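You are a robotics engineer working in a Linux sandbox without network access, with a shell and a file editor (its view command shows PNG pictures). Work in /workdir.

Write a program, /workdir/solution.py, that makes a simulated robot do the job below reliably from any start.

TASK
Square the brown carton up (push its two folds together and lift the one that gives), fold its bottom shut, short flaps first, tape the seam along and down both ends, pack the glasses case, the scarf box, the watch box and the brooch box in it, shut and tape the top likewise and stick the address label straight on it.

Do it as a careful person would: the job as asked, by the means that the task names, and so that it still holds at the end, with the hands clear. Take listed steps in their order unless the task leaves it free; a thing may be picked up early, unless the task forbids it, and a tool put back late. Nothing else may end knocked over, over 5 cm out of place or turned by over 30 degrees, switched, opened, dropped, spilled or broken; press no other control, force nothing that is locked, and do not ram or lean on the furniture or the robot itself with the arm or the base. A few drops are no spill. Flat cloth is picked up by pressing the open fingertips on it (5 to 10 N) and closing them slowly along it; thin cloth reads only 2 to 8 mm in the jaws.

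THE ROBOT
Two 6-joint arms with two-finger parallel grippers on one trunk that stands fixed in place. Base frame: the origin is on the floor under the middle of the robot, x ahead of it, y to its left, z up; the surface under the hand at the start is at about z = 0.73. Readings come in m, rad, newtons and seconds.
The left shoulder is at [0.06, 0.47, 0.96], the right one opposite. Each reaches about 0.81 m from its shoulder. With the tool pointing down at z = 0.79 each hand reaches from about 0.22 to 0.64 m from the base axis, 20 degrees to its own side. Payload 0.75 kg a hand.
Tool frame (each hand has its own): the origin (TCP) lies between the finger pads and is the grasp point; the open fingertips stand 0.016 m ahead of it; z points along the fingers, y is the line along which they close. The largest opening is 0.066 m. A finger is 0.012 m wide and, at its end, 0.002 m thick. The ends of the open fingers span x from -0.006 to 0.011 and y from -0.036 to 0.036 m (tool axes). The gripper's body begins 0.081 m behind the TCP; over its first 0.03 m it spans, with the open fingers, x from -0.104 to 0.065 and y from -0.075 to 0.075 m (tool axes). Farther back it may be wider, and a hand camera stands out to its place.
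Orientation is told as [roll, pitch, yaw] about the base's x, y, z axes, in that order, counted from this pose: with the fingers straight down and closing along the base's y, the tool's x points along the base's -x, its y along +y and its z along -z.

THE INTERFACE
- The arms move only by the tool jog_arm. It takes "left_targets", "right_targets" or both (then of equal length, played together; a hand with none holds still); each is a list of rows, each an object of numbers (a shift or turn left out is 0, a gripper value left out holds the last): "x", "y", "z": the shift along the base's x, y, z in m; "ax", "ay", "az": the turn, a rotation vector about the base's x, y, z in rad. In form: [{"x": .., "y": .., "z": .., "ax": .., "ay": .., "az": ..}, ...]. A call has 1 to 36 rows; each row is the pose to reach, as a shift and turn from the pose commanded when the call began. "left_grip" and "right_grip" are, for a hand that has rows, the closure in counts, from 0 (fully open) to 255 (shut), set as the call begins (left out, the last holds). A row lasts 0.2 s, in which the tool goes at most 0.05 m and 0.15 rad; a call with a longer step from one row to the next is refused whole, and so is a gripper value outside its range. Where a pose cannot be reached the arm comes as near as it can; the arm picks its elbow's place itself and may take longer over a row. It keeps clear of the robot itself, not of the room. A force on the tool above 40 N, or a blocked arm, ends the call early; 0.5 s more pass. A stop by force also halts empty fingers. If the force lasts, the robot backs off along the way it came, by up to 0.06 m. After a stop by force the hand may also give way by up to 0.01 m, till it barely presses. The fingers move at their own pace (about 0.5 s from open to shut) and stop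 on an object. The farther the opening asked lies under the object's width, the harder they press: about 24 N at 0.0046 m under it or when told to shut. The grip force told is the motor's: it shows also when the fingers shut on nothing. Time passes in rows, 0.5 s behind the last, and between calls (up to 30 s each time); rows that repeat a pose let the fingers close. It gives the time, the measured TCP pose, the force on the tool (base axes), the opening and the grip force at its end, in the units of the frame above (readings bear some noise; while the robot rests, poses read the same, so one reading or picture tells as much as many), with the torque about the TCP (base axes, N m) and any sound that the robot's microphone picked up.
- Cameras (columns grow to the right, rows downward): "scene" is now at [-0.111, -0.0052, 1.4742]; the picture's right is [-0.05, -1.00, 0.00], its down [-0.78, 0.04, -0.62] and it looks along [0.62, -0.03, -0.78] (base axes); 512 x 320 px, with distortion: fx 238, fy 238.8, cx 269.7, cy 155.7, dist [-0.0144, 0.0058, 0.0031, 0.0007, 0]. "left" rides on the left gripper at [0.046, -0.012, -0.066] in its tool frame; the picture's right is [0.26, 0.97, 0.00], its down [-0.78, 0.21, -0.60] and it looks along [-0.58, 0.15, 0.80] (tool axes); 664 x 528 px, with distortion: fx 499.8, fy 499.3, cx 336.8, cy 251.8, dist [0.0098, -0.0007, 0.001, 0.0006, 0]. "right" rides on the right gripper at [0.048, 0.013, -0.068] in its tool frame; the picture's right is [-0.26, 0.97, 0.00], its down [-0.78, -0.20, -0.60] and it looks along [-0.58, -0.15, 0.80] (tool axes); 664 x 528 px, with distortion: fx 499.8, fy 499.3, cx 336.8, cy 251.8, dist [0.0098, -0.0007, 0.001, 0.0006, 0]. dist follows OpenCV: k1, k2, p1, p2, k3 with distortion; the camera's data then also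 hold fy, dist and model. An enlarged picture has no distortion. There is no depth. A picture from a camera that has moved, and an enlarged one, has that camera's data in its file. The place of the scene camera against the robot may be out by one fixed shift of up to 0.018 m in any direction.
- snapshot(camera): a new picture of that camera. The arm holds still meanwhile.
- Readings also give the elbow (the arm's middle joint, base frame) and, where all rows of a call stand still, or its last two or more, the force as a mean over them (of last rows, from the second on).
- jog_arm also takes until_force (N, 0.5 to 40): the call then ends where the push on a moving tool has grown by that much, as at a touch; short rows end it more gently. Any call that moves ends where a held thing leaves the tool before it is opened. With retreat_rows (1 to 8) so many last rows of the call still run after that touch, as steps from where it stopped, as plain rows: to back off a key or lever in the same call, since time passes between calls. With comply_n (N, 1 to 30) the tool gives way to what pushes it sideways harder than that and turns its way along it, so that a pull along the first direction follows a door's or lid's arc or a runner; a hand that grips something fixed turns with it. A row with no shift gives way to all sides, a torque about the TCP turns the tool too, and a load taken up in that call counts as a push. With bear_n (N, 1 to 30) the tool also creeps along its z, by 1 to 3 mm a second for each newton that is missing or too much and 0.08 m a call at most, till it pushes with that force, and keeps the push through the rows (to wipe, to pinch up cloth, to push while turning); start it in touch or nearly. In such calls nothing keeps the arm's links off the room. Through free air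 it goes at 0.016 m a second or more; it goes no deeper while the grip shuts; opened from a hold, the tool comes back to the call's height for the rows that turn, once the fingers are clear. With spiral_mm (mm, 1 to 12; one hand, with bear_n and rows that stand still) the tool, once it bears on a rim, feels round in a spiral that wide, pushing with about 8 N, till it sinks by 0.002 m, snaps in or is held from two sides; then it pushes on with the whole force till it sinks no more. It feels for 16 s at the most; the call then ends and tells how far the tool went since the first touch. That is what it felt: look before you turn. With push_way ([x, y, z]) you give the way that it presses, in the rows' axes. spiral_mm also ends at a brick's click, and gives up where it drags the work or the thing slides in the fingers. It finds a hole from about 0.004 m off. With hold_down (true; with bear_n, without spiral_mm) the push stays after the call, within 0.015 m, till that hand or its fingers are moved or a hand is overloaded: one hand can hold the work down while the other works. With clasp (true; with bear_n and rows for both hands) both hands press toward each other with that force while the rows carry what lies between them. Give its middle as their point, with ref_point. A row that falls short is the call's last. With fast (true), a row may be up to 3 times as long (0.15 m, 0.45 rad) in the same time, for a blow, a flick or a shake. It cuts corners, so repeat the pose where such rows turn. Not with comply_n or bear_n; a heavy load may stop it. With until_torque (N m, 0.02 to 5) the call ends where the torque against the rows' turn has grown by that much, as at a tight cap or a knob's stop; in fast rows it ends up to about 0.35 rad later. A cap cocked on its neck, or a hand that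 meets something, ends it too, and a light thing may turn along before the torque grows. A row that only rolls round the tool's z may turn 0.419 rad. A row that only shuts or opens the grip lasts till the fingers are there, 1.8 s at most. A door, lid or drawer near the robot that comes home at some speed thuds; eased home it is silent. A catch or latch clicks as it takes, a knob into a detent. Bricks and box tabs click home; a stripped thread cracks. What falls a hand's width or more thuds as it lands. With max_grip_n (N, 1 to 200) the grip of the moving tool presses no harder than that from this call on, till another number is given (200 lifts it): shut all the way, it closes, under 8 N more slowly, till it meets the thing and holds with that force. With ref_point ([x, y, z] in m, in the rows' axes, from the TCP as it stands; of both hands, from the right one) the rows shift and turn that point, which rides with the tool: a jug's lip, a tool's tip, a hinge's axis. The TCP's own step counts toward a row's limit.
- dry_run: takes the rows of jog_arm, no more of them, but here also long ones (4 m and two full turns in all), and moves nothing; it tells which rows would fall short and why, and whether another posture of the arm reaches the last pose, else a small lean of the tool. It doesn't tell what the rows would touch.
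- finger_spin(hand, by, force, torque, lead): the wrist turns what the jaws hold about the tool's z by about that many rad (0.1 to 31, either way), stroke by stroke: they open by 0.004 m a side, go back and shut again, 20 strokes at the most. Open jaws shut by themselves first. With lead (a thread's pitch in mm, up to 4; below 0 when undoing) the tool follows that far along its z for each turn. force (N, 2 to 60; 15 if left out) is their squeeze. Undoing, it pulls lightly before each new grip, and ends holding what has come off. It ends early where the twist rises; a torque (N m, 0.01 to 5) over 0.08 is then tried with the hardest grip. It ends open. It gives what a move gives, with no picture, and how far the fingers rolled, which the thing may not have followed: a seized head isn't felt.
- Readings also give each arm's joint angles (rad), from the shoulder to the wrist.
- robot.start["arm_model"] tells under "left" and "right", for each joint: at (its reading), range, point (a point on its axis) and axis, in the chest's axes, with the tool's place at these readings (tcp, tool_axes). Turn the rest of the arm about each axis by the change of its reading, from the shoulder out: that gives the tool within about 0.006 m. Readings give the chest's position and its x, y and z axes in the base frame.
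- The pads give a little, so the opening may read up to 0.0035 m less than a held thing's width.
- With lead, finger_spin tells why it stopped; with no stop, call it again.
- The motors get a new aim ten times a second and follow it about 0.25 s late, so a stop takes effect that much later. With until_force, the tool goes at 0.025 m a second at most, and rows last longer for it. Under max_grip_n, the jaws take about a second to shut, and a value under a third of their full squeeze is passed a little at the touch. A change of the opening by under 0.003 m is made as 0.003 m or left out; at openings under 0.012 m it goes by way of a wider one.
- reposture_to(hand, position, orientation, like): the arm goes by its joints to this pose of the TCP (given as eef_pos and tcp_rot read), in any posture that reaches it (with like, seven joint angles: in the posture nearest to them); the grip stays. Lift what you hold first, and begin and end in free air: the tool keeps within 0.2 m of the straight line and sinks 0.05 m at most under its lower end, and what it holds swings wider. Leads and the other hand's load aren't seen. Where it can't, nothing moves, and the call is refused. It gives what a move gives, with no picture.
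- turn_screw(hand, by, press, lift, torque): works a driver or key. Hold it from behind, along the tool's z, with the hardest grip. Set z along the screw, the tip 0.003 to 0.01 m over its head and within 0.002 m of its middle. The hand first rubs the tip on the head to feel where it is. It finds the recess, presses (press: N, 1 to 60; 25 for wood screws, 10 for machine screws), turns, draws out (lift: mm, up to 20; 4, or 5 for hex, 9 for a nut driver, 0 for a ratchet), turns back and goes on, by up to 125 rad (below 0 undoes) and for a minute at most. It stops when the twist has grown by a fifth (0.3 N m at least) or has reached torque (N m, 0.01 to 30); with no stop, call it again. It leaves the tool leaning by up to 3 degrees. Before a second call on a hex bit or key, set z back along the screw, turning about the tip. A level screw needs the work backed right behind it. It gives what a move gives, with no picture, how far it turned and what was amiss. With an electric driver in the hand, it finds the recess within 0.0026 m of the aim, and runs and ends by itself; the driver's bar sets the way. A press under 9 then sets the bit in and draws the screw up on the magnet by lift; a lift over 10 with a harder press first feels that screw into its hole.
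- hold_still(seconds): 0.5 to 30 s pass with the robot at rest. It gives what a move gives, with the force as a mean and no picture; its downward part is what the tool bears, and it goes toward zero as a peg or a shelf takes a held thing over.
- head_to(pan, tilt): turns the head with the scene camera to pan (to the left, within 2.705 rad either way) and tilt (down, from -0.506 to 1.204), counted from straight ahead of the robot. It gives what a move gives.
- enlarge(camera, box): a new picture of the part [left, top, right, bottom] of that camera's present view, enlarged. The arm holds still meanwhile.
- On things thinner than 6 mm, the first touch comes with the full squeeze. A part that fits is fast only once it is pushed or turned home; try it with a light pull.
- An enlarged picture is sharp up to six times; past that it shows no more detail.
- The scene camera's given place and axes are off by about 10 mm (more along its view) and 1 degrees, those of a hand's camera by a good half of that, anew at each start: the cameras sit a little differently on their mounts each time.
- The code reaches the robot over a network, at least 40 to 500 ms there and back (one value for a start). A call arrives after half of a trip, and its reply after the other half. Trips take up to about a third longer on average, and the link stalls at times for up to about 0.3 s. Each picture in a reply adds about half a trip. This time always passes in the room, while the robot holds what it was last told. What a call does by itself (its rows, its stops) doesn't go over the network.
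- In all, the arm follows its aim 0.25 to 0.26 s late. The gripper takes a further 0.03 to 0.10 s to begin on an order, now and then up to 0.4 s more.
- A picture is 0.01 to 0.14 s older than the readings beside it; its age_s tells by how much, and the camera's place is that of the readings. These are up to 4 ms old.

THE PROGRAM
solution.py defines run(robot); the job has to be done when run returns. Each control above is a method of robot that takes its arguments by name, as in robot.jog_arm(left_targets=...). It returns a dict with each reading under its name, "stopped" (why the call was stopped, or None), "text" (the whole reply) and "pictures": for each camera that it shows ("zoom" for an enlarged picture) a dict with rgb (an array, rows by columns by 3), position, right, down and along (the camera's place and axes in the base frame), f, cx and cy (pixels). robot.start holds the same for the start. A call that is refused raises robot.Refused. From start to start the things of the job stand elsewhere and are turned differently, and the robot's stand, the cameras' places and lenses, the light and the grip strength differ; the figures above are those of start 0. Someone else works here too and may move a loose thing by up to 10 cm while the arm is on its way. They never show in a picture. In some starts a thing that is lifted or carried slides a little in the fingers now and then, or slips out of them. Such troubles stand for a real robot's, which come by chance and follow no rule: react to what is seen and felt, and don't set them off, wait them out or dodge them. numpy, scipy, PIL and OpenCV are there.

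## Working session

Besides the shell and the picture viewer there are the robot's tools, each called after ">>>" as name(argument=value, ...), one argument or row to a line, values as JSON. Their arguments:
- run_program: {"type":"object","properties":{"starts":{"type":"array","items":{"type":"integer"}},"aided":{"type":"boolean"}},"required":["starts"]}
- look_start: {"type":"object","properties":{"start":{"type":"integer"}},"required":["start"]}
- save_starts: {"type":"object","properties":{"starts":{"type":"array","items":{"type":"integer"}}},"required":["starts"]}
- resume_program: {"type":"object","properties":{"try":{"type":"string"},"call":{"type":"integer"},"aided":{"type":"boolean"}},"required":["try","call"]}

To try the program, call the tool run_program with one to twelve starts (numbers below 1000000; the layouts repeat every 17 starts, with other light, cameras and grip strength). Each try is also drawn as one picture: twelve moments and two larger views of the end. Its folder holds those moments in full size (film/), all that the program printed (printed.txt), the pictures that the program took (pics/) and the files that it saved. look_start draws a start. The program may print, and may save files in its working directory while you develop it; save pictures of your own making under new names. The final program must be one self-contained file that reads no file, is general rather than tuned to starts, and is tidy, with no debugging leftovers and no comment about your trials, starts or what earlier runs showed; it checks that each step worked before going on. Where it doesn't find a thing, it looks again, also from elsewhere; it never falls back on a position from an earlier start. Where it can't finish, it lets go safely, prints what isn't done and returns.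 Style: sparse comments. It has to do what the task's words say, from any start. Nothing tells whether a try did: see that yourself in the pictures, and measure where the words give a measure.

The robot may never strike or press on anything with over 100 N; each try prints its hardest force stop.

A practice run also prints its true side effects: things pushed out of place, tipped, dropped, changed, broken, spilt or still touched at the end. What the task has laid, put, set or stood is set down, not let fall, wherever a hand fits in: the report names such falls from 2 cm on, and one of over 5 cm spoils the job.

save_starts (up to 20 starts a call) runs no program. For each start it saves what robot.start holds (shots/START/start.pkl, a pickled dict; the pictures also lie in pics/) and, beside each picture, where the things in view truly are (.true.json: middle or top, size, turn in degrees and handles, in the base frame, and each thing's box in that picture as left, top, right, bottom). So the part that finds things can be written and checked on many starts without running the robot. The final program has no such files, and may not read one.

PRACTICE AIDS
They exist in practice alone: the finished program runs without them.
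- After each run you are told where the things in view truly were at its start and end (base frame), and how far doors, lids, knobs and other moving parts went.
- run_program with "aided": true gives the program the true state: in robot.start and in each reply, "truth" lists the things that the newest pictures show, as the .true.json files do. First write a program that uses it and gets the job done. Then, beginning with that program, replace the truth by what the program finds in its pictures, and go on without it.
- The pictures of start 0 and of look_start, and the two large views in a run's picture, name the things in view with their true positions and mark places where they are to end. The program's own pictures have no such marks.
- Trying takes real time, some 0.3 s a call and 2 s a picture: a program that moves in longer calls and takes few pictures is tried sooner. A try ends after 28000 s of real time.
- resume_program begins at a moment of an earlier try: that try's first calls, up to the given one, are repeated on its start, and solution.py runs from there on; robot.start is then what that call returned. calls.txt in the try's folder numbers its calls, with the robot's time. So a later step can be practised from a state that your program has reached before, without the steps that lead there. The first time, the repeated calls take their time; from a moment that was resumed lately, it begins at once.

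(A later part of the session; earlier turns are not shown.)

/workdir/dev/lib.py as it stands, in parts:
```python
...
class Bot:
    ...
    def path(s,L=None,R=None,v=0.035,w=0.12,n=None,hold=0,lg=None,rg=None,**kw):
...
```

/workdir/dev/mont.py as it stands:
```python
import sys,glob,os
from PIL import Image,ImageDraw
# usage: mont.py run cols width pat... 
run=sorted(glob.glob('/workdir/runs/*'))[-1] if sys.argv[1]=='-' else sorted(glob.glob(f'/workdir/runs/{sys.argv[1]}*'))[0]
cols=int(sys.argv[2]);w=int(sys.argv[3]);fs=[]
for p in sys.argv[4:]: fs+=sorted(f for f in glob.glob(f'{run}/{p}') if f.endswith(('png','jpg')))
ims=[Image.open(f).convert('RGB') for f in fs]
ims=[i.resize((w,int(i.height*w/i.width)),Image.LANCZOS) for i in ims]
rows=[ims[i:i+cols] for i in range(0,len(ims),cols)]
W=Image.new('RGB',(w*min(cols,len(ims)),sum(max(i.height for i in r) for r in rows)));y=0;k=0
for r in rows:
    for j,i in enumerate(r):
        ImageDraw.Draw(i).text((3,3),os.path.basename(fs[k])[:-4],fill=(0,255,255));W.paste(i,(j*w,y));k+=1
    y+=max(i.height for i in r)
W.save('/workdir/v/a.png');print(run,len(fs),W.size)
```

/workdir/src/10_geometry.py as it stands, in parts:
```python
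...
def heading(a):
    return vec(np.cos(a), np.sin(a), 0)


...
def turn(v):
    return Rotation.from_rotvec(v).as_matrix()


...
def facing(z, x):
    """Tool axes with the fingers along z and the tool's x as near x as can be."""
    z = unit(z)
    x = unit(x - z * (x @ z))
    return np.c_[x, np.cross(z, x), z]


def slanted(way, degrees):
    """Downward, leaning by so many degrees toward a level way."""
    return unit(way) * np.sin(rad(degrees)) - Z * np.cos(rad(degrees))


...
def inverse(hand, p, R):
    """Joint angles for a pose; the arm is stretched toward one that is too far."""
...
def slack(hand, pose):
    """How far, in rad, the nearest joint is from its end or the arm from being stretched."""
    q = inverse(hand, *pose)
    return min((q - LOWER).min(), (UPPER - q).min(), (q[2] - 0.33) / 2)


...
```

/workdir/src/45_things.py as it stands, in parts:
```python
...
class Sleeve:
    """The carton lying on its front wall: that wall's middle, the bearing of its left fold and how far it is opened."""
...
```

>>> run_program(
  starts=[1,7,9,13],
  aided=true,
)

```text
start 1: the program ran to its end; ended at 295 s after 122 calls; force stops 0; side effects: carton front bottom is still touched; picture: runs/074_start1/film.png
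truly, at the start (base frame, m): brown carton middle [0.437, -0.145, 0.732], turned -90.0 degrees; glasses case middle [0.403, 0.105, 0.748], turned -89.0 degrees; brown carton inside top [0.392, -0.145, 0.818], turned -90.0 degrees; scarf box middle [0.487, 0.105, 0.745], turned -92.0 degrees; watch box middle [0.303, 0.233, 0.75], turned -132.0 degrees; brooch box middle [0.282, 0.145, 0.744], turned -100.0 degrees; address label middle [0.6, 0.115, 0.805], turned -90.0 degrees; brown carton back bottom flap middle [0.343, -0.315, 0.742], turned to 0.0 degrees (shut 90.0, open 0.0); brown carton back wall middle [0.437, -0.315, 0.742], turned to 178.0 degrees (shut 90.0, open 0.0); brown carton front bottom flap middle [0.343, -0.145, 0.732], turned to 0.0 degrees (shut 90.0, open 0.0); brown carton left bottom flap middle [0.347, -0.11, 0.739], turned to 0.0 degrees (shut 90.0, open 0.0); brown carton left wall middle [0.437, -0.11, 0.739], turned to 2.0 degrees (shut 90.0, open 0.0); brown carton back top flap middle [0.531, -0.315, 0.742], turned to 0.0 degrees (shut 90.0, open 0.0); brown carton front top flap middle [0.531, -0.145, 0.732], turned to 0.0 degrees (shut 90.0, open 0.0); brown carton left top flap middle [0.527, -0.11, 0.739], turned to 0.0 degrees (shut 90.0, open 0.0); red tape gun middle [0.451, -0.566, 0.759], turned 10.0 degrees
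truly, at the end (base frame, m): brown carton middle [0.302, -0.179, 0.782], turned -84.0 degrees; glasses case middle [0.404, 0.128, 0.748], turned -93.0 degrees; brown carton inside top [0.295, -0.18, 0.879], turned -84.0 degrees; scarf box middle [0.487, 0.107, 0.745], turned -92.0 degrees; watch box middle [0.303, 0.233, 0.75], turned -132.0 degrees; brooch box middle [0.282, 0.145, 0.744], turned -100.0 degrees; address label middle [0.6, 0.115, 0.805], turned -90.0 degrees; battery pack middle [0.342, 0.49, 0.753], turned -86.0 degrees; red tape gun middle [0.451, -0.566, 0.759], turned 10.0 degrees; purple turntable middle [0.332, 0.655, 0.739], turned -90.0 degrees; side rail middle [0.517, 0.512, 0.747], turned -90.0 degrees; side rail middle [0.517, 0.462, 0.747], turned -90.0 degrees; light bar middle [0.517, 0.411, 0.752], turned 0.0 degrees; brown carton right bottom flap middle [0.266, -0.317, 0.896], turned to 0.0 degrees (shut 90.0, open 0.0); bar rest middle [0.517, 0.4, 0.736], turned -90.0 degrees; light bar middle [0.517, 0.359, 0.752], turned 0.0 degrees
truly, parts that move: brown carton back bottom flap turns from 90 (shut) to 0 (open) degrees: 0 at the start, 0 to 0.2 on the way, 0.2 at the end; brown carton back wall turns from 90 (shut) to 0 (open) degrees: 178 at the start, 45 to 178 on the way, 98.1 at the end; brown carton front bottom flap turns from 90 (shut) to 0 (open) degrees: 0 at the start, 0 to 1.2 on the way, 1.2 at the end; brown carton left bottom flap turns from 90 (shut) to 0 (open) degrees: 0 at the start, 0 to 0.3 on the way, 0.3 at the end; brown carton left wall turns from 90 (shut) to 0 (open) degrees: 2 at the start, 2 to 135 on the way, 81.9 at the end; brown carton back top flap turns from 90 (shut) to 0 (open) degrees: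 0 at the start, -4.9 to 0.2 on the way, -1.1 at the end; brown carton front top flap turns from 90 (shut) to 0 (open) degrees: 0 at the start, 0 to 8.2 on the way, 2.9 at the end; brown carton left top flap turns from 90 (shut) to 0 (open) degrees: 0 at the start, 0 to 7.5 on the way, 0.8 at the end
   fit [ 0.434 -0.142] 89 2 [0.647 0.874]
   fit [ 0.434 -0.142] 89 2 [0.653 0.872]
MARK take_stock cpu 11 call 47 t=99.4
   fit [ 0.434 -0.142] 89 2 [0.966 0.833]
squeezed:  wall 6 B 0 -0 ? 0 T 0 ? 0 0
raised 9:  wall 28 B 0 -0 ? 0 T 0 ? 0 0
overbent:  wall 23 B 0 0 0 0 T 0 ? 0 0
   fit [ 0.44  -0.074] 90 19 [0.706 0.703]
   fit [ 0.442 -0.074] 89 18 [0.943 0.594]
   fit [ 0.475 -0.142] 88 2 [0.962 0.741]
   fit [ 0.475 -0.142] 89 2 [0.967 0.836]
squeezed:  wall 6 B 0 0 ? 0 T 0 ? 0 0
raised 11:  wall 28 B 0 0 ? 0 T 0 ? 0 0
overbent:  wall 135 B ? 0 1 0 T ? 0 0 -4
   fit [ 0.471 -0.126] 86 95 [0.559 0.746]
MARK square_up cpu 7 call 96 t=236.2
   fit [ 0.47  -0.131] 86 97 [0.913 0.781]
clasped: c=[ 0.478 -0.123  0.819] long=[0.07 1.   0.02] up=[ 1.   -0.07  0.  ] wall 84 B 0 0 ? 0 T 1 0 ? -1
turned: c=[ 0.422 -0.181  0.895] long=[-0.07  1.    0.01] up=[ 0.58  0.05 -0.82] wall 83 B 0 0 ? 0 T 1 0 ? -1
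down: c=[ 0.426 -0.183  0.885] long=[-0.06  1.    0.02] up=[ 0.49  0.05 -0.87] wall 80 B 0 0 ? ? T 1 -0 8 -1
   [111] miss carton #1 [0.878 0.815]
   [112] miss carton #2 [0.868 0.637]
   [114] miss carton #3 [0.867 0.755]
   [115] miss carton #4 [0.875 0.689]
   [118] miss carton #5 [0.836 0.223]
   [121] miss carton #6 [0.634 0.459]
FAILED in stand the carton is not seen as it should be ['stand:20', 'stand_on_top:198', 'find_box:248', '_s:111', 'search:309']
failed: c=[0. 0. 0.] long=[1. 0. 0.] up=[0. 0. 1.] wall ? B ? 0 ? ? T ? ? ? ?

start 7: the program ran to its end; ended at 471 s after 188 calls; force stops 0; side effects: carton right bottom is still touched; picture: runs/074_start7/film.png
truly, at the start (base frame, m): glasses case middle [0.357, 0.092, 0.748], turned -89.0 degrees; brown carton inside top [0.258, -0.192, 0.818], turned -76.0 degrees; scarf box middle [0.433, 0.111, 0.745], turned -85.0 degrees; watch box middle [0.274, 0.158, 0.75], turned 4.0 degrees; brooch box middle [0.34, 0.301, 0.744], turned -82.0 degrees; address label middle [0.531, 0.078, 0.805], turned -76.0 degrees; brown carton left top flap middle [0.38, -0.126, 0.739], turned to 0.0 degrees (shut 90.0, open 0.0); brown carton front top flap middle [0.392, -0.159, 0.732], turned to 0.0 degrees (shut 90.0, open 0.0); brown carton left wall middle [0.293, -0.148, 0.739], turned to 2.0 degrees (shut 90.0, open 0.0); label feeder middle [0.556, 0.084, 0.767], turned -76.0 degrees; phone bridge middle [0.467, 0.295, 0.747], turned -90.0 degrees; brown carton back top flap middle [0.433, -0.324, 0.742], turned to 0.0 degrees (shut 90.0, open 0.0); brown carton left bottom flap middle [0.205, -0.169, 0.739], turned to 0.0 degrees (shut 90.0, open 0.0); brown carton back wall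 middle [0.342, -0.347, 0.742], turned to 178.0 degrees (shut 90.0, open 0.0); brown carton front bottom flap middle [0.21, -0.204, 0.732], turned to 0.0 degrees (shut 90.0, open 0.0); light bar middle [0.467, 0.359, 0.752], turned 0.0 degrees
truly, at the end (base frame, m): brown carton middle [0.33, -0.065, 0.732], turned -103.0 degrees; glasses case middle [0.362, 0.218, 0.748], turned -73.0 degrees; scarf box middle [0.445, 0.199, 0.745], turned -90.0 degrees; watch box middle [0.274, 0.173, 0.75], turned 1.0 degrees; brooch box middle [0.339, 0.313, 0.744], turned -73.0 degrees; address label middle [0.531, 0.078, 0.805], turned -76.0 degrees; brown carton right wall middle [0.305, -0.174, 0.818], turned to 96.7 degrees (shut 90.0, open 0.0); brown carton left wall middle [0.359, 0.064, 0.818], turned to 96.7 degrees (shut 90.0, open 0.0); brown carton right top flap middle [0.392, -0.194, 0.818], turned to 0.1 degrees (shut 90.0, open 0.0); brown carton left bottom flap middle [0.272, 0.084, 0.818], turned to 0.1 degrees (shut 90.0, open 0.0); brown carton left top flap middle [0.443, 0.034, 0.819], turned to 14.3 degrees (shut 90.0, open 0.0); brown carton right bottom flap middle [0.217, -0.153, 0.818], turned to 0.5 degrees (shut 90.0, open 0.0); brown carton back wall middle [0.334, -0.045, 0.904], turned to 83.3 degrees (shut 90.0, open 0.0); brown carton back top flap middle [0.425, -0.066, 0.911], turned to -9.2 degrees (shut 90.0, open 0.0); brown carton back bottom flap middle [0.243, -0.024, 0.904], turned to 0.0 degrees (shut 90.0, open 0.0); label feeder middle [0.556, 0.084, 0.767], turned -76.0 degrees
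truly, parts that move: brown carton left top flap turns from 90 (shut) to 0 (open) degrees: 0 at the start, -0.9 to 28.9 on the way, 14.3 at the end; brown carton front top flap turns from 90 (shut) to 0 (open) degrees: 0 at the start, 0 to 1.1 on the way, 0.6 at the end; brown carton left wall turns from 90 (shut) to 0 (open) degrees: 2 at the start, 2 to 135 on the way, 96.7 at the end; brown carton back top flap turns from 90 (shut) to 0 (open) degrees: 0 at the start, -21 to 0.4 on the way, -9.2 at the end; brown carton left bottom flap turns from 90 (shut) to 0 (open) degrees: 0 at the start, 0 to 0.1 on the way, 0.1 at the end; brown carton back wall turns from 90 (shut) to 0 (open) degrees: 178 at the start, 45 to 178 on the way, 83.3 at the end; brown carton front bottom flap turns from 90 (shut) to 0 (open) degrees: 0 at the start, 0 to 1.3 on the way, 1.2 at the end; brown carton back bottom flap turns from 90 (shut) to 0 (open) degrees: 0 at the start, -2 to 0.2 on the way, 0 at the end
   fit [ 0.305 -0.181] 104 2 [0.987 0.371]
   [42] miss watch box #1 [0.893 0.544]
   fit [ 0.305 -0.181] 104 2 [0.99  0.513]
MARK take_stock cpu 11 call 48 t=84.0
   fit [ 0.304 -0.181] 103 2 [0.987 0.406]
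   fit [ 0.356 -0.133] 103 2 [0.993 0.602]
   fit [ 0.355 -0.132] 103 2 [0.991 0.594]
squeezed:  wall 3 B 0 -0 0 0 T 0 ? ? 0
raised 8:  wall 26 B 0 -0 0 0 T 0 ? ? 0
overbent:  wall 20 B 0 -0 0 0 T 1 ? 0 0
   fit [ 0.356 -0.048] 95 18 [0.986 0.569]
   fit [ 0.357 -0.049] 95 16 [0.987 0.428]
   fit [ 0.322 -0.149] 94 2 [0.968 0.333]
   fit [ 0.323 -0.148] 94 2 [0.977 0.498]
squeezed:  wall 4 B 0 ? 0 0 T 0 ? 0 0
raised 10:  wall 27 B 0 -0 0 0 T 0 ? ? 0
overbent:  wall 35 B 0 ? 0 -1 T 0 ? 0 0
   fit [ 0.309 -0.069] 88 38 [0.99  0.523]
   fit [ 0.311 -0.069] 89 37 [0.99  0.482]
squeezed:  wall 35 B 0 ? 0 -2 T 0 ? 0 0
raised -0:  wall 35 B 0 ? 0 -2 T 0 ? 0 0
overbent:  wall 34 B 0 ? 0 -1 T 1 ? 0 0
   fit [0.316 0.007] 87 34 [0.986 0.433]
   fit [0.315 0.007] 88 35 [0.987 0.317]
   fit [ 0.319 -0.068] 89 2 [0.994 0.348]
   fit [ 0.32  -0.068] 89 2 [0.996 0.409]
   fit [ 0.361 -0.15 ] 89 2 [0.984 0.419]
   fit [ 0.361 -0.15 ] 88 2 [0.977 0.465]
   fit [ 0.352 -0.15 ] 88 2 [0.974 0.409]
   fit [ 0.352 -0.15 ] 89 2 [0.982 0.524]
squeezed:  wall 5 B -0 ? 0 -0 T -1 ? 1 0
raised 10:  wall 28 B -0 0 ? -0 T -1 ? 1 0
overbent:  wall 25 B -0 ? 0 -0 T -1 ? 1 0
   fit [ 0.359 -0.07 ] 85 22 [0.988 0.583]
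   fit [ 0.36 -0.07] 85 21 [0.987 0.596]
squeezed:  wall 26 B -0 ? 0 -0 T -1 ? 1 0
raised 4:  wall 32 B -0 ? 0 -0 T -1 ? 1 0
overbent:  wall 135 B ? -0 1 0 T 27 0 1 -19
   fit [ 0.345 -0.061] 78 95 [0.631 0.52 ]
MARK square_up cpu 35 call 183 t=459.0
   fit [ 0.345 -0.065] 77 95 [0.921 0.614]
FAILED in stand the right hand cannot reach [ 0.31 -0.21  0.86] ['stand:20', 'stand_on_top:196', 'clasp:177', 'lead:143', 'follow:117', 'told:108']
failed: c=[ 0.332 -0.054  0.818] long=[ 0.22  0.97 -0.03] up=[ 0.97 -0.22  0.  ] wall 97 B 0 0 ? 0 T 14 0 ? -9

start 9: the program ran to its end; ended at 223 s after 99 calls; force stops 0; side effects: none; picture: runs/074_start9/film.png
truly, at the start (base frame, m): brown carton middle [0.421, -0.106, 0.732], turned -63.0 degrees; glasses case middle [0.422, 0.194, 0.748], turned -94.0 degrees; brown carton inside top [0.381, -0.126, 0.818], turned -63.0 degrees; scarf box middle [0.526, 0.178, 0.745], turned 94.0 degrees; watch box middle [0.317, 0.079, 0.75], turned 25.0 degrees; brooch box middle [0.319, 0.221, 0.744], turned -66.0 degrees; address label middle [0.616, 0.109, 0.805], turned -83.0 degrees; brown carton left bottom flap middle [0.325, -0.115, 0.739], turned to 0.0 degrees (shut 90.0, open 0.0); brown carton front bottom flap middle [0.338, -0.148, 0.732], turned to 0.0 degrees (shut 90.0, open 0.0); brown carton left wall middle [0.405, -0.074, 0.739], turned to 2.0 degrees (shut 90.0, open 0.0); brown carton back bottom flap middle [0.414, -0.3, 0.742], turned to 0.0 degrees (shut 90.0, open 0.0); brown carton back wall middle [0.498, -0.257, 0.742], turned to 178.0 degrees (shut 90.0, open 0.0); brown carton left top flap middle [0.486, -0.034, 0.739], turned to 0.0 degrees (shut 90.0, open 0.0); brown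 carton front top flap middle [0.505, -0.063, 0.732], turned to 0.0 degrees (shut 90.0, open 0.0); brown carton back top flap middle [0.582, -0.215, 0.742], turned to 0.0 degrees (shut 90.0, open 0.0); phone bridge middle [0.517, 0.345, 0.747], turned -90.0 degrees
truly, at the end (base frame, m): brown carton middle [0.399, -0.167, 0.732], turned -70.0 degrees; glasses case middle [0.422, 0.194, 0.748], turned -94.0 degrees; scarf box middle [0.526, 0.178, 0.745], turned 94.0 degrees; watch box middle [0.317, 0.079, 0.75], turned 25.0 degrees; brooch box middle [0.319, 0.221, 0.744], turned -66.0 degrees; address label middle [0.616, 0.109, 0.805], turned -83.0 degrees; battery pack middle [0.342, 0.54, 0.753], turned -86.0 degrees; side rail middle [0.517, 0.512, 0.747], turned -90.0 degrees; light bar middle [0.517, 0.461, 0.752], turned 0.0 degrees; side rail middle [0.517, 0.562, 0.747], turned -90.0 degrees; light bar middle [0.517, 0.409, 0.752], turned 0.0 degrees; bar rest middle [0.517, 0.45, 0.736], turned -90.0 degrees; purple turntable middle [0.332, 0.705, 0.739], turned -90.0 degrees; orange t-shirt middle [0.54, -0.759, 0.76], its own corners (two of the hem, then the upper outer ends) [[0.553, -0.793, 0.737], [0.557, -0.766, 0.731], [0.625, -0.701, 0.731], [0.439, -0.787, 0.731]], the middle of its top edge [0.522, -0.715, 0.732], 21% lying open; phone bridge middle [0.517, 0.345, 0.747], turned -90.0 degrees; brown carton right bottom flap middle [0.361, -0.326, 0.817], turned to -0.0 degrees (shut 90.0, open 0.0)
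truly, parts that move: brown carton left bottom flap turns from 90 (shut) to 0 (open) degrees: 0 at the start, 0 to 0 on the way, 0 at the end; brown carton front bottom flap turns from 90 (shut) to 0 (open) degrees: 0 at the start, 0 to 0.2 on the way, 0.1 at the end; brown carton left wall turns from 90 (shut) to 0 (open) degrees: 2 at the start, 2 to 135 on the way, 80.5 at the end; brown carton back bottom flap turns from 90 (shut) to 0 (open) degrees: 0 at the start, 0 to 0.2 on the way, 0.2 at the end; brown carton back wall turns from 90 (shut) to 0 (open) degrees: 178 at the start, 45 to 178 on the way, 99.5 at the end; brown carton left top flap turns from 90 (shut) to 0 (open) degrees: 0 at the start, 0 to 1.1 on the way, 1.1 at the end; brown carton front top flap turns from 90 (shut) to 0 (open) degrees: 0 at the start, 0 to 7.4 on the way, 1.2 at the end; brown carton back top flap turns from 90 (shut) to 0 (open) degrees: 0 at the start, 0 to 0.1 on the way, 0.1 at the end
   fit [ 0.415 -0.103] 117 2 [0.975 0.854]
   fit [ 0.416 -0.103] 117 2 [0.976 0.848]
MARK take_stock cpu 12 call 47 t=95.4
   fit [ 0.416 -0.103] 117 2 [0.975 0.72 ]
   fit [ 0.446 -0.083] 117 2 [0.977 0.737]
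   fit [ 0.446 -0.082] 117 2 [0.982 0.756]
squeezed:  wall 6 B 0 -0 ? 0 T 0 ? 0 0
raised 9:  wall 28 B 0 -0 0 0 T 0 ? 0 0
overbent:  wall 135 B 0 -0 0 0 T ? 0 0 0
   fit [ 0.441 -0.076] 117 96 [0.619 0.795]
MARK square_up cpu 9 call 74 t=167.7
   fit [ 0.441 -0.076] 117 96 [0.955 0.836]
clasped: c=[ 0.443 -0.069  0.819] long=[-0.45  0.89 -0.01] up=[ 0.89  0.45 -0.  ] wall 91 B 0 -0 ? 0 T 0 0 0 0
turned: c=[ 0.428 -0.181  0.899] long=[-0.1   0.99  0.  ] up=[ 0.66  0.07 -0.75] wall 78 B 0 -0 ? 0 T 0 0 ? 0
down: c=[ 0.429 -0.182  0.884] long=[-0.09  1.    0.04] up=[ 0.62  0.08 -0.78] wall 76 B 0 -0 ? ? T -0 -0 7 0
   [88] miss carton #1 [0.727 0.746]
   [89] miss carton #2 [0.725 0.697]
   [91] miss carton #3 [0.718 0.702]
   [92] miss carton #4 [0.719 0.703]
   [95] miss carton #5 [0.948 0.283]
   [98] miss carton #6 [0.85  0.416]
FAILED in stand the carton is not seen as it should be ['stand:20', 'stand_on_top:198', 'find_box:248', '_s:111', 'search:309']
failed: c=[0. 0. 0.] long=[1. 0. 0.] up=[0. 0. 1.] wall ? B ? ? ? ? T ? ? ? ?

start 13: the program ran to its end; ended at 198 s after 104 calls; force stops 0; side effects: none; picture: runs/074_start13/film.png
truly, at the start (base frame, m): brown carton middle [0.479, -0.192, 0.732], turned -76.0 degrees; glasses case middle [0.482, 0.044, 0.748], turned -85.0 degrees; brown carton inside top [0.436, -0.203, 0.818], turned -76.0 degrees; scarf box middle [0.558, 0.075, 0.745], turned -90.0 degrees; watch box middle [0.37, 0.037, 0.75], turned 113.0 degrees; brooch box middle [0.414, 0.268, 0.744], turned 5.0 degrees; address label middle [0.659, 0.137, 0.805], turned -87.0 degrees; purple turntable middle [0.382, 0.655, 0.739], turned -90.0 degrees; brown carton left bottom flap middle [0.383, -0.18, 0.739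], turned to 0.0 degrees (shut 90.0, open 0.0); brown carton front bottom flap middle [0.388, -0.215, 0.732], turned to 0.0 degrees (shut 90.0, open 0.0); slotted post middle [0.467, 0.89, 0.817], turned -90.0 degrees; brown carton left wall middle [0.47, -0.158, 0.739], turned to 2.0 degrees (shut 90.0, open 0.0); battery pack middle [0.392, 0.49, 0.753], turned -86.0 degrees; brown carton back bottom flap middle [0.43, -0.38, 0.742], turned to 0.0 degrees (shut 90.0, open 0.0); brown carton back wall middle [0.521, -0.356, 0.742], turned to 178.0 degrees (shut 90.0, open 0.0); brown carton left top flap middle [0.557, -0.136, 0.739], turned to 0.0 degrees (shut 90.0, open 0.0)
truly, at the end (base frame, m): brown carton middle [0.317, -0.152, 0.866], turned -85.0 degrees; glasses case middle [0.476, 0.064, 0.748], turned -82.0 degrees; brown carton inside top [0.403, -0.144, 0.911], turned -85.0 degrees; scarf box middle [0.558, 0.075, 0.745], turned -90.0 degrees; watch box middle [0.37, 0.037, 0.75], turned 113.0 degrees; brooch box middle [0.414, 0.268, 0.744], turned 5.0 degrees; address label middle [0.659, 0.137, 0.805], turned -87.0 degrees; battery pack middle [0.392, 0.49, 0.753], turned -86.0 degrees; purple turntable middle [0.382, 0.655, 0.739], turned -90.0 degrees; red tape gun middle [0.492, -0.571, 0.759], turned 8.0 degrees; brown carton right bottom flap middle [0.411, -0.295, 0.956], turned to -0.0 degrees (shut 90.0, open 0.0); side rail middle [0.567, 0.512, 0.747], turned -90.0 degrees; side rail middle [0.567, 0.462, 0.747], turned -90.0 degrees; light bar middle [0.567, 0.411, 0.752], turned 0.0 degrees; brown carton right wall middle [0.411, -0.295, 0.866], turned to 69.9 degrees (shut 90.0, open 0.0); bar rest middle [0.567, 0.4, 0.736], turned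 -90.0 degrees
truly, parts that move: brown carton left bottom flap turns from 90 (shut) to 0 (open) degrees: 0 at the start, 0 to 0 on the way, 0 at the end; brown carton front bottom flap turns from 90 (shut) to 0 (open) degrees: 0 at the start, 0 to 0.3 on the way, 0.2 at the end; brown carton left wall turns from 90 (shut) to 0 (open) degrees: 2 at the start, 2 to 135 on the way, 69.9 at the end; brown carton back bottom flap turns from 90 (shut) to 0 (open) degrees: 0 at the start, 0 to 0.1 on the way, 0.1 at the end; brown carton back wall turns from 90 (shut) to 0 (open) degrees: 178 at the start, 45 to 178 on the way, 110.1 at the end; brown carton left top flap turns from 90 (shut) to 0 (open) degrees: 0 at the start, 0 to 0.6 on the way, 0.6 at the end; brown carton right bottom flap turns from 90 (shut) to 0 (open) degrees: -0 at the start, -0 to -0 on the way, -0 at the end; brown carton front top flap turns from 90 (shut) to 0 (open) degrees: 0 at the start, 0 to 0.3 on the way, 0.2 at the end
   fit [ 0.482 -0.193] 104 2 [0.977 0.855]
   [44] miss address label #1 [0.955 0.5  ]
   fit [ 0.483 -0.194] 104 2 [0.978 0.853]
MARK take_stock cpu 12 call 48 t=83.1
   fit [ 0.483 -0.194] 104 2 [0.974 0.726]
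   fit [ 0.458 -0.183] 103 2 [0.985 0.714]
   fit [ 0.457 -0.181] 103 2 [0.986 0.75 ]
squeezed:  wall 5 B -0 -0 ? -0 T -0 ? 0 -0
raised 9:  wall 28 B -0 -0 ? -0 T -0 ? 0 -0
overbent:  wall 135 B ? -0 0 0 T ? -0 0 0
   fit [ 0.467 -0.188] 108 95 [0.614 0.886]
MARK square_up cpu 8 call 78 t=149.9
   fit [ 0.467 -0.188] 107 95 [0.951 0.838]
clasped: c=[ 0.462 -0.181  0.819] long=[-0.3   0.95 -0.  ] up=[ 0.95  0.3  -0.  ] wall 90 B 0 -0 ? 0 T 1 -0 ? 0
turned:  wall 72 B 0 -0 ? 0 T 1 -0 ? 0
down:  wall 70 B 0 -0 ? 0 T 1 -0 ? 0
   [93] miss carton #1 [0.75  0.825]
   [94] miss carton #2 [0.728 0.826]
   [96] miss carton #3 [0.748 0.849]
   [97] miss carton #4 [0.726 0.852]
   [100] miss carton #5 [0.66  0.189]
   [103] miss carton #6 [0.814 0.272]
FAILED in stand the carton is not seen as it should be ['stand:20', 'stand_on_top:198', 'find_box:248', '_s:111', 'search:309']
failed:  wall 70 B ? -0 ? ? T ? ? ? ?
```

```bash
cd /workdir && ls runs/074_start1/pics | grep png | tail -22 | tr '\n' ' '; ls runs/074_start1/film; sed -n 48,112p runs/074_start1/calls.txt | cut -c1-110
```

```text
076_zoom.png 082_zoom.png 086_zoom.png 089_zoom.png 097_zoom.png 100_zoom.png 109_zoom.png 111_zoom.png 116_zoom.png 120_zoom.png 122_zoom.png 126_zoom.png 130_zoom.png 133_zoom.png 135_zoom.png 138_zoom.png 139_zoom.png 141_zoom.png 142_zoom.png 145_left.png 149_right.png 151_zoom.png 00_0s.png
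01_17s.png
02_36s.png
03_48s.png
04_69s.png
05_96s.png
06_119s.png
07_146s.png
08_178s.png
09_201s.png
10_259s.png
11_295s.png
48 103.7 s jog_arm
49 104.1 s enlarge
50 106.0 s jog_arm
51 107.0 s jog_arm
52 108.3 s jog_arm
53 109.6 s jog_arm
54 110.8 s jog_arm
55 112.3 s jog_arm
56 114.4 s jog_arm
57 119.3 s jog_arm
58 119.6 s enlarge
59 123.3 s jog_arm
60 123.7 s enlarge
61 127.7 s jog_arm
62 130.8 s jog_arm
63 134.9 s jog_arm
64 135.2 s enlarge
65 146.3 s hold_still
66 150.1 s jog_arm
67 150.5 s enlarge
68 158.5 s jog_arm
69 158.8 s enlarge
70 160.5 s jog_arm
71 166.4 s jog_arm
72 167.7 s jog_arm
73 169.0 s jog_arm
74 170.2 s jog_arm
75 172.9 s jog_arm
76 173.3 s enlarge
77 177.9 s jog_arm
78 178.2 s enlarge
79 180.1 s jog_arm
80 181.2 s jog_arm
81 182.5 s jog_arm
82 183.8 s jog_arm
83 185.2 s jog_arm
84 187.3 s jog_arm
85 192.6 s jog_arm
86 192.9 s enlarge
87 196.8 s jog_arm
88 197.1 s enlarge
89 201.2 s jog_arm
90 204.2 s jog_arm
91 208.3 s jog_arm
92 208.7 s enlarge
93 229.7 s hold_still
94 233.6 s jog_arm
95 233.9 s enlarge
96 236.2 s hold_still
97 236.6 s enlarge
98 243.5 s jog_arm
99 247.6 s jog_arm
100 247.9 s enlarge
101 249.8 s jog_arm
102 251.1 s jog_arm
103 253.5 s jog_arm
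104 253.9 s enlarge
105 259.4 s jog_arm
106 259.7 s enlarge
107 261.8 s jog_arm
108 262.1 s enlarge
109 264.0 s jog_arm
110 265.3 s jog_arm
111 265.6 s enlarge
112 267.1 s enlarge
```

View /workdir/runs/074_start1/film.png

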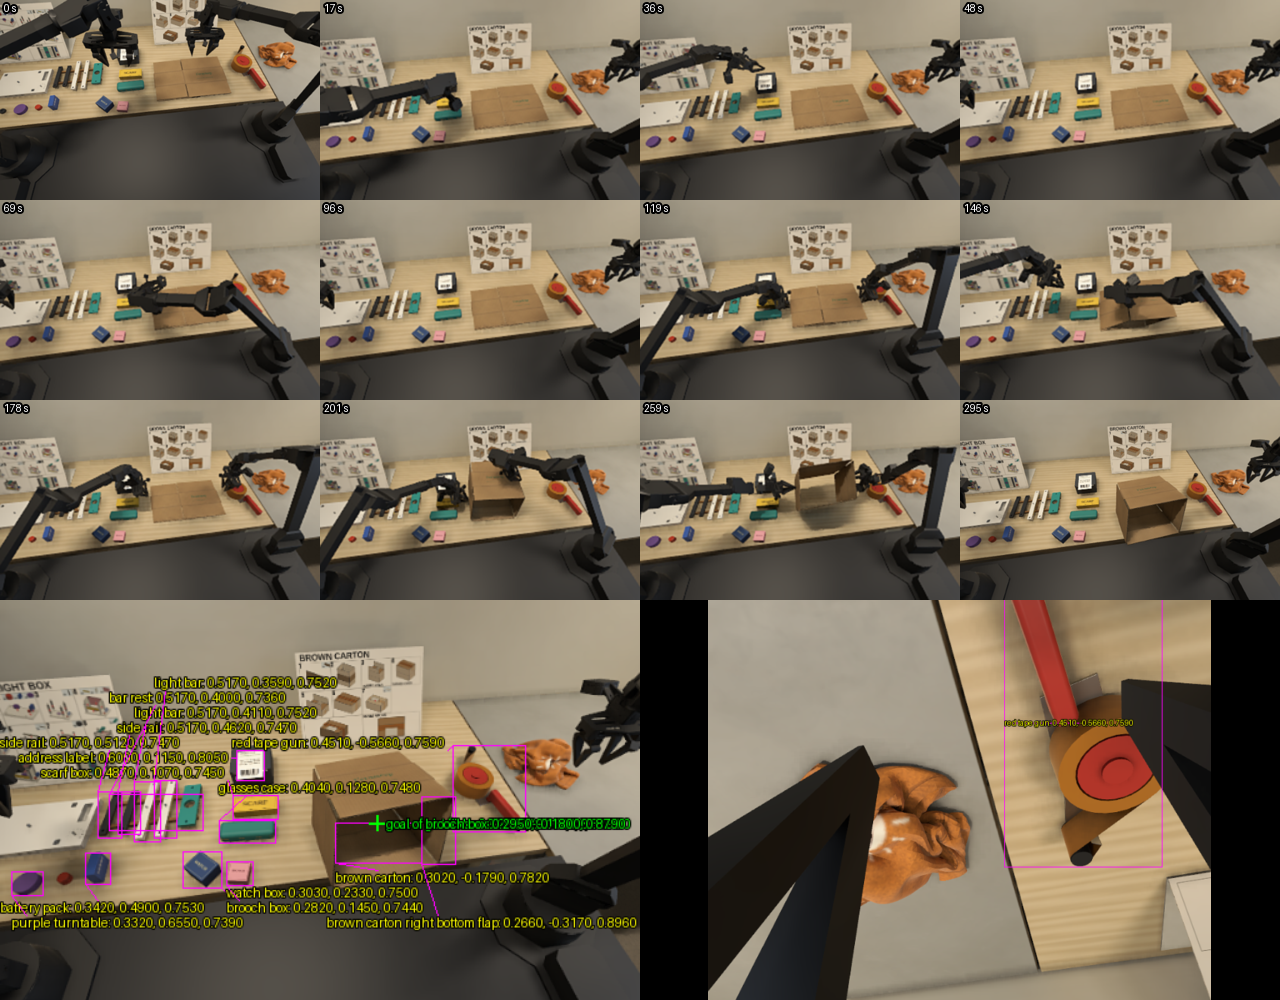

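```bash
cd /workdir && python3 dev/mont.py 074_start1 3 520 pics/082_zoom.png pics/076_zoom.png pics/126_zoom.png pics/130_zoom.png pics/133_zoom.png pics/135_zoom.png; git log 2>/dev/null | head -3; ls; ls old 2>/dev/null; ls runs/027*/ runs/050*/
```

```text
/workdir/runs/074_start1 6 (1560, 650)
data
dev
pics
runs
shots
solution.py
src
start0
state
v
runs/027_start1/:
calls.txt
film
film.png
pics
printed.txt
solution.py

runs/050_start1/:
calls.txt
film
film.png
pics
printed.txt
solution.py
```

View /workdir/v/a.png

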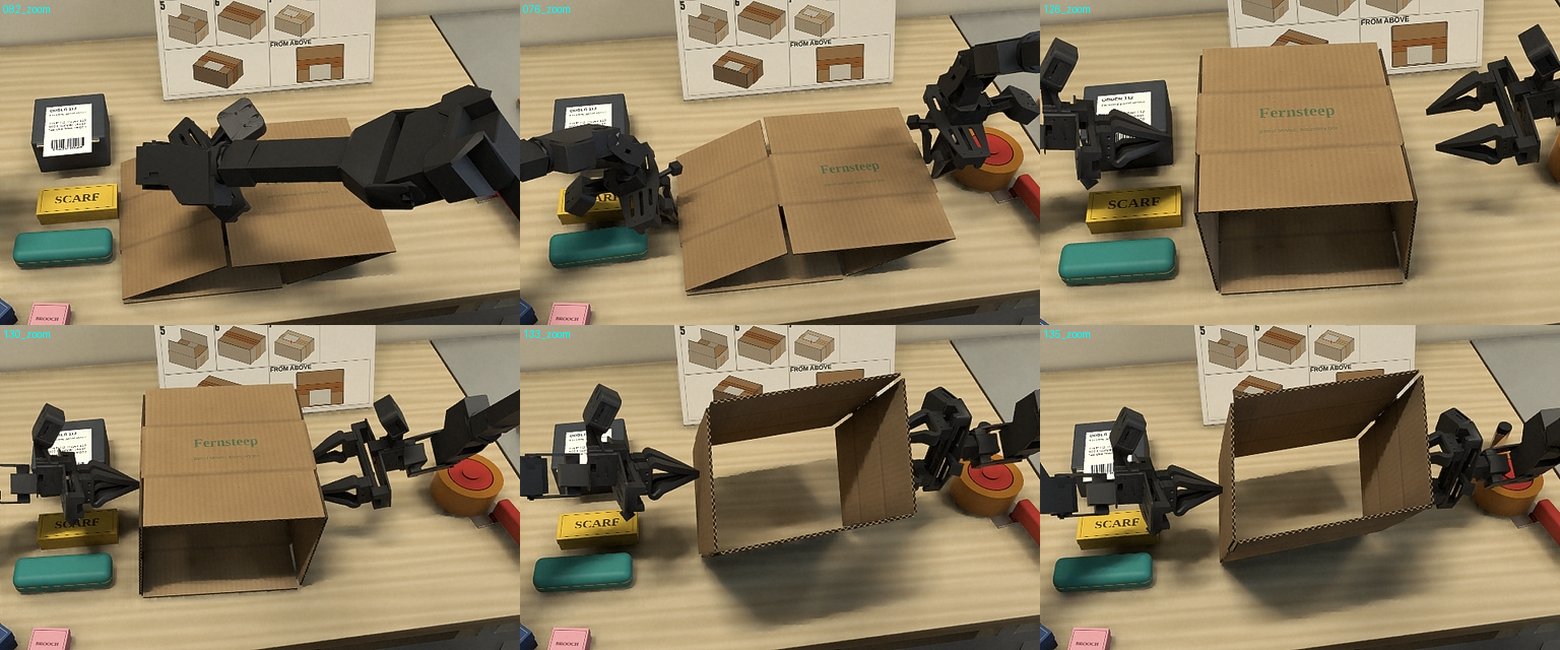

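```bash
cd /workdir && cat dev/t13.py && cat > /tmp/b.py <<'E'
import sys; sys.path.insert(0,'/workdir/dev')
from dry import *
def pusher2(sleeve, angle, psi, lean, twist):
    left, a = sleeve.left, rad(angle)
    corner = sleeve.middle - left * (LONG / 2) + SHORT * (Z * np.sin(a) - left * np.cos(a)) + Z * (2 * BOARD)
    R = facing(slanted(-left, lean), left)
    R = turn(R@vec(0.95,0,0.3)*rad(twist))@R@rz(rad(psi))
    return corner,R
for m,yaw in (((.44,-.14),89),((.53,-.18),88),((.35,-.15),100),((.446,-.083),117),((.38,-.12),85)):
    s=Sleeve(m,rad(yaw),FLAT); print(m,yaw)
    for psi in (-90,-45,0,45,90):
        print('  psi',psi,[ ' '.join('%.2f'%slack('right',pusher2(s,a,psi,l,tw)) for a,l in ((85,40),(100,47),(135,47),(135,35))) for tw in (0,-28,-50)])
    for side in (1,-1):
        o=[]
        for c,n,roll in ((s.middle+Z*.1,s.left,0),(s.middle+Z*.14,s.left,0),(vec(.41,-.18,.91),Y,45),(vec(.41,-.18,.89),Y,90)):
            ax=np.cross(n,Z); R=facing(n,turn(n*rad(roll))@(side*ax)); q=inverse('right',c-n*.14,R); o.append('%.2f(%.1f)'%(slack('right',(c-n*.14,R)),q[5]))
            if side==1: o.append('L '+' '.join('%.2f'%slack('left',(c+n*.14,facing(slanted(heading(rad(-75))*w-n,t),-Z-.35*X))) for w,t in ((1,76),(0,82),(0.5,82))))
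        print('  side',side,o)
E
python3 /tmp/b.py
```

```text
from dry import *
RIM=TABLE+FLAP+WALL+.001; LOW=TABLE+WALL+.002
def T(name,f):
    try: f(); print(f'   {name:8s}',worst(rig))
    except Failed as e: print(f'   {name:8s} FAILED',e,worst(rig) if rig.log else ''); rig.log=[]; rig.robot.reset()
for k,(x,y) in ((1,(.41,-.18)),(0,(.38,-.19)),(3,(.43,-.17))):
    rig=dry(k,True); s=rig.things['sleeve']; s=Sleeve(s.middle,s.yaw,SQUARE); keep(rig,s); print(k,x,y)
    env.find_sleeve=lambda rig,*a,**k:s
    T('stand',lambda:stand_on_top(rig,s,vec(x,y,0)))
    b=keep(rig,Box((x,y),np.pi/2,RIM))
    T('shorts',lambda:fold_short_flaps(rig,b,False)); b=keep(rig,b.bent(80,0)); t=Box((x-.01,y+.01),rad(158),RIM,b.flaps)
    T('slide',lambda:(rig.park('left'),slide(rig,b,t,(0,1))))
    keep(rig,t); T('longs',lambda:fold_long_flaps(rig,t))
    t=keep(rig,t.bent(90,90).near_yaw(0)); u=Box((x+.01,y-.03),rad(-5),LOW); rig.park(*HANDS)
    T('turn',lambda:turn_over(rig,t,u)); keep(rig,u)
    T('splay',lambda:splay_long_flaps(rig,u)); u=keep(rig,u.bent(0,-35)); t=Box(t.middle,t.yaw,LOW,u.flaps)
    T('slide',lambda:slide(rig,u,t,(-1,0))); keep(rig,t)
    T('shorts',lambda:fold_short_flaps(rig,t,True)); t=keep(rig,t.bent(80,-35))
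    T('longs',lambda:fold_long_flaps(rig,t))
(0.44, -0.14) 89
  psi -90 ['0.51 0.32 -0.10 0.17', '0.71 0.60 0.34 0.47', '0.84 0.77 0.51 0.59']
  psi -45 ['0.51 0.32 -0.10 0.17', '0.71 0.60 0.34 0.47', '0.84 0.77 0.51 0.59']
  psi 0 ['0.51 0.32 -0.10 0.17', '0.46 0.50 0.34 0.43', '0.23 0.34 0.36 0.21']
  psi 45 ['-0.21 -0.20 -0.12 -0.17', '-0.12 -0.15 -0.17 -0.08', '0.11 0.00 -0.02 0.13']
  psi 90 ['0.51 0.32 -0.10 0.17', '0.67 0.60 0.34 0.47', '0.84 0.77 0.51 0.59']
  side 1 ['0.36(1.9)', 'L 0.37 0.27 0.31', '0.48(2.0)', 'L 0.47 0.37 0.41', '0.09(2.8)', 'L 0.56 0.48 0.51', '0.20(-2.7)', 'L 0.51 0.43 0.46']
  side -1 ['0.36(-1.2)', '0.48(-1.1)', '0.56(-0.3)', '0.57(0.4)']
(0.53, -0.18) 88
  psi -90 ['0.33 0.16 -0.10 -0.07', '0.61 0.51 0.23 0.36', '0.71 0.70 0.44 0.53']
  psi -45 ['0.33 0.16 -0.10 -0.07', '0.61 0.51 0.23 0.36', '0.71 0.70 0.44 0.53']
  psi 0 ['0.33 0.16 -0.10 -0.07', '0.61 0.51 0.23 0.36', '0.38 0.47 0.44 0.35']
  psi 45 ['-0.03 0.01 -0.10 -0.07', '-0.14 -0.12 -0.09 -0.18', '-0.04 -0.13 -0.15 -0.01']
  psi 90 ['0.33 0.16 -0.10 -0.07', '0.49 0.46 0.23 0.36', '0.71 0.66 0.44 0.53']
  side 1 ['0.22(2.2)', 'L 0.09 -0.06 0.02', '0.33(2.3)', 'L 0.18 0.04 0.12', '0.09(2.8)', 'L 0.56 0.48 0.51', '0.20(-2.7)', 'L 0.51 0.43 0.46']
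  side -1 ['0.22(-0.9)', '0.33(-0.9)', '0.56(-0.3)', '0.57(0.4)']
(0.35, -0.15) 100
  psi -90 ['0.69 0.52 0.39 0.49', '0.87 0.79 0.58 0.68', '0.76 0.92 0.69 0.78']
  psi -45 ['0.69 0.52 0.39 0.49', '0.87 0.79 0.58 0.68', '0.76 0.92 0.69 0.78']
  psi 0 ['0.53 0.47 0.39 0.43', '0.40 0.40 0.36 0.30', '0.13 0.21 0.18 0.03']
  psi 45 ['-0.19 -0.13 -0.07 -0.08', '-0.06 -0.06 -0.02 0.04', '0.21 0.13 0.16 0.31']
  psi 90 ['0.59 0.52 0.39 0.49', '0.72 0.73 0.58 0.68', '0.76 0.92 0.69 0.78']
  side 1 ['0.39(1.9)', 'L 0.31 0.33 0.30', '0.51(1.9)', 'L 0.35 0.38 0.33', '0.09(2.8)', 'L 0.56 0.48 0.51', '0.20(-2.7)', 'L 0.51 0.43 0.46']
  side -1 ['0.39(-1.3)', '0.51(-1.2)', '0.56(-0.3)', '0.57(0.4)']
(0.446, -0.083) 117
  psi -90 ['0.35 0.27 -0.10 0.12', '0.64 0.58 0.42 0.51', '0.43 0.61 0.58 0.57']
  psi -45 ['0.35 0.27 -0.10 0.12', '0.64 0.58 0.42 0.51', '0.43 0.61 0.58 0.57']
  psi 0 ['0.35 0.27 -0.10 0.12', '0.64 0.58 0.42 0.51', '0.43 0.48 0.43 0.33']
  psi 45 ['0.18 0.14 -0.10 0.10', '0.03 -0.02 -0.08 -0.09', '-0.10 -0.14 -0.09 0.02']
  psi 90 ['0.16 0.21 -0.10 0.12', '0.31 0.36 0.42 0.43', '0.43 0.61 0.58 0.57']
  side 1 ['-0.01(2.5)', 'L 0.29 0.08 0.20', '0.10(2.5)', 'L 0.33 0.10 0.22', '0.09(2.8)', 'L 0.56 0.48 0.51', '0.20(-2.7)', 'L 0.51 0.43 0.46']
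  side -1 ['-0.01(-0.6)', '0.10(-0.6)', '0.56(-0.3)', '0.57(0.4)']
(0.38, -0.12) 85
  psi -90 ['0.51 0.30 0.03 0.26', '0.75 0.63 0.35 0.48', '0.89 0.78 0.50 0.59']
  psi -45 ['0.51 0.30 0.03 0.26', '0.75 0.63 0.35 0.48', '0.89 0.78 0.50 0.59']
  psi 0 ['0.37 0.30 0.03 0.26', '0.30 0.35 0.35 0.29', '0.13 0.24 0.29 0.12']
  psi 45 ['-0.03 -0.01 -0.06 0.02', '0.04 -0.01 -0.05 0.06', '0.22 0.10 0.05 0.22']
  psi 90 ['0.51 0.30 0.03 0.26', '0.75 0.63 0.35 0.48', '0.89 0.78 0.50 0.59']
  side 1 ['0.43(1.7)', 'L 0.45 0.35 0.39', '0.57(1.8)', 'L 0.56 0.46 0.50', '0.09(2.8)', 'L 0.56 0.48 0.51', '0.20(-2.7)', 'L 0.51 0.43 0.46']
  side -1 ['0.43(-1.5)', '0.57(-1.4)', '0.56(-0.3)', '0.57(0.4)']
```

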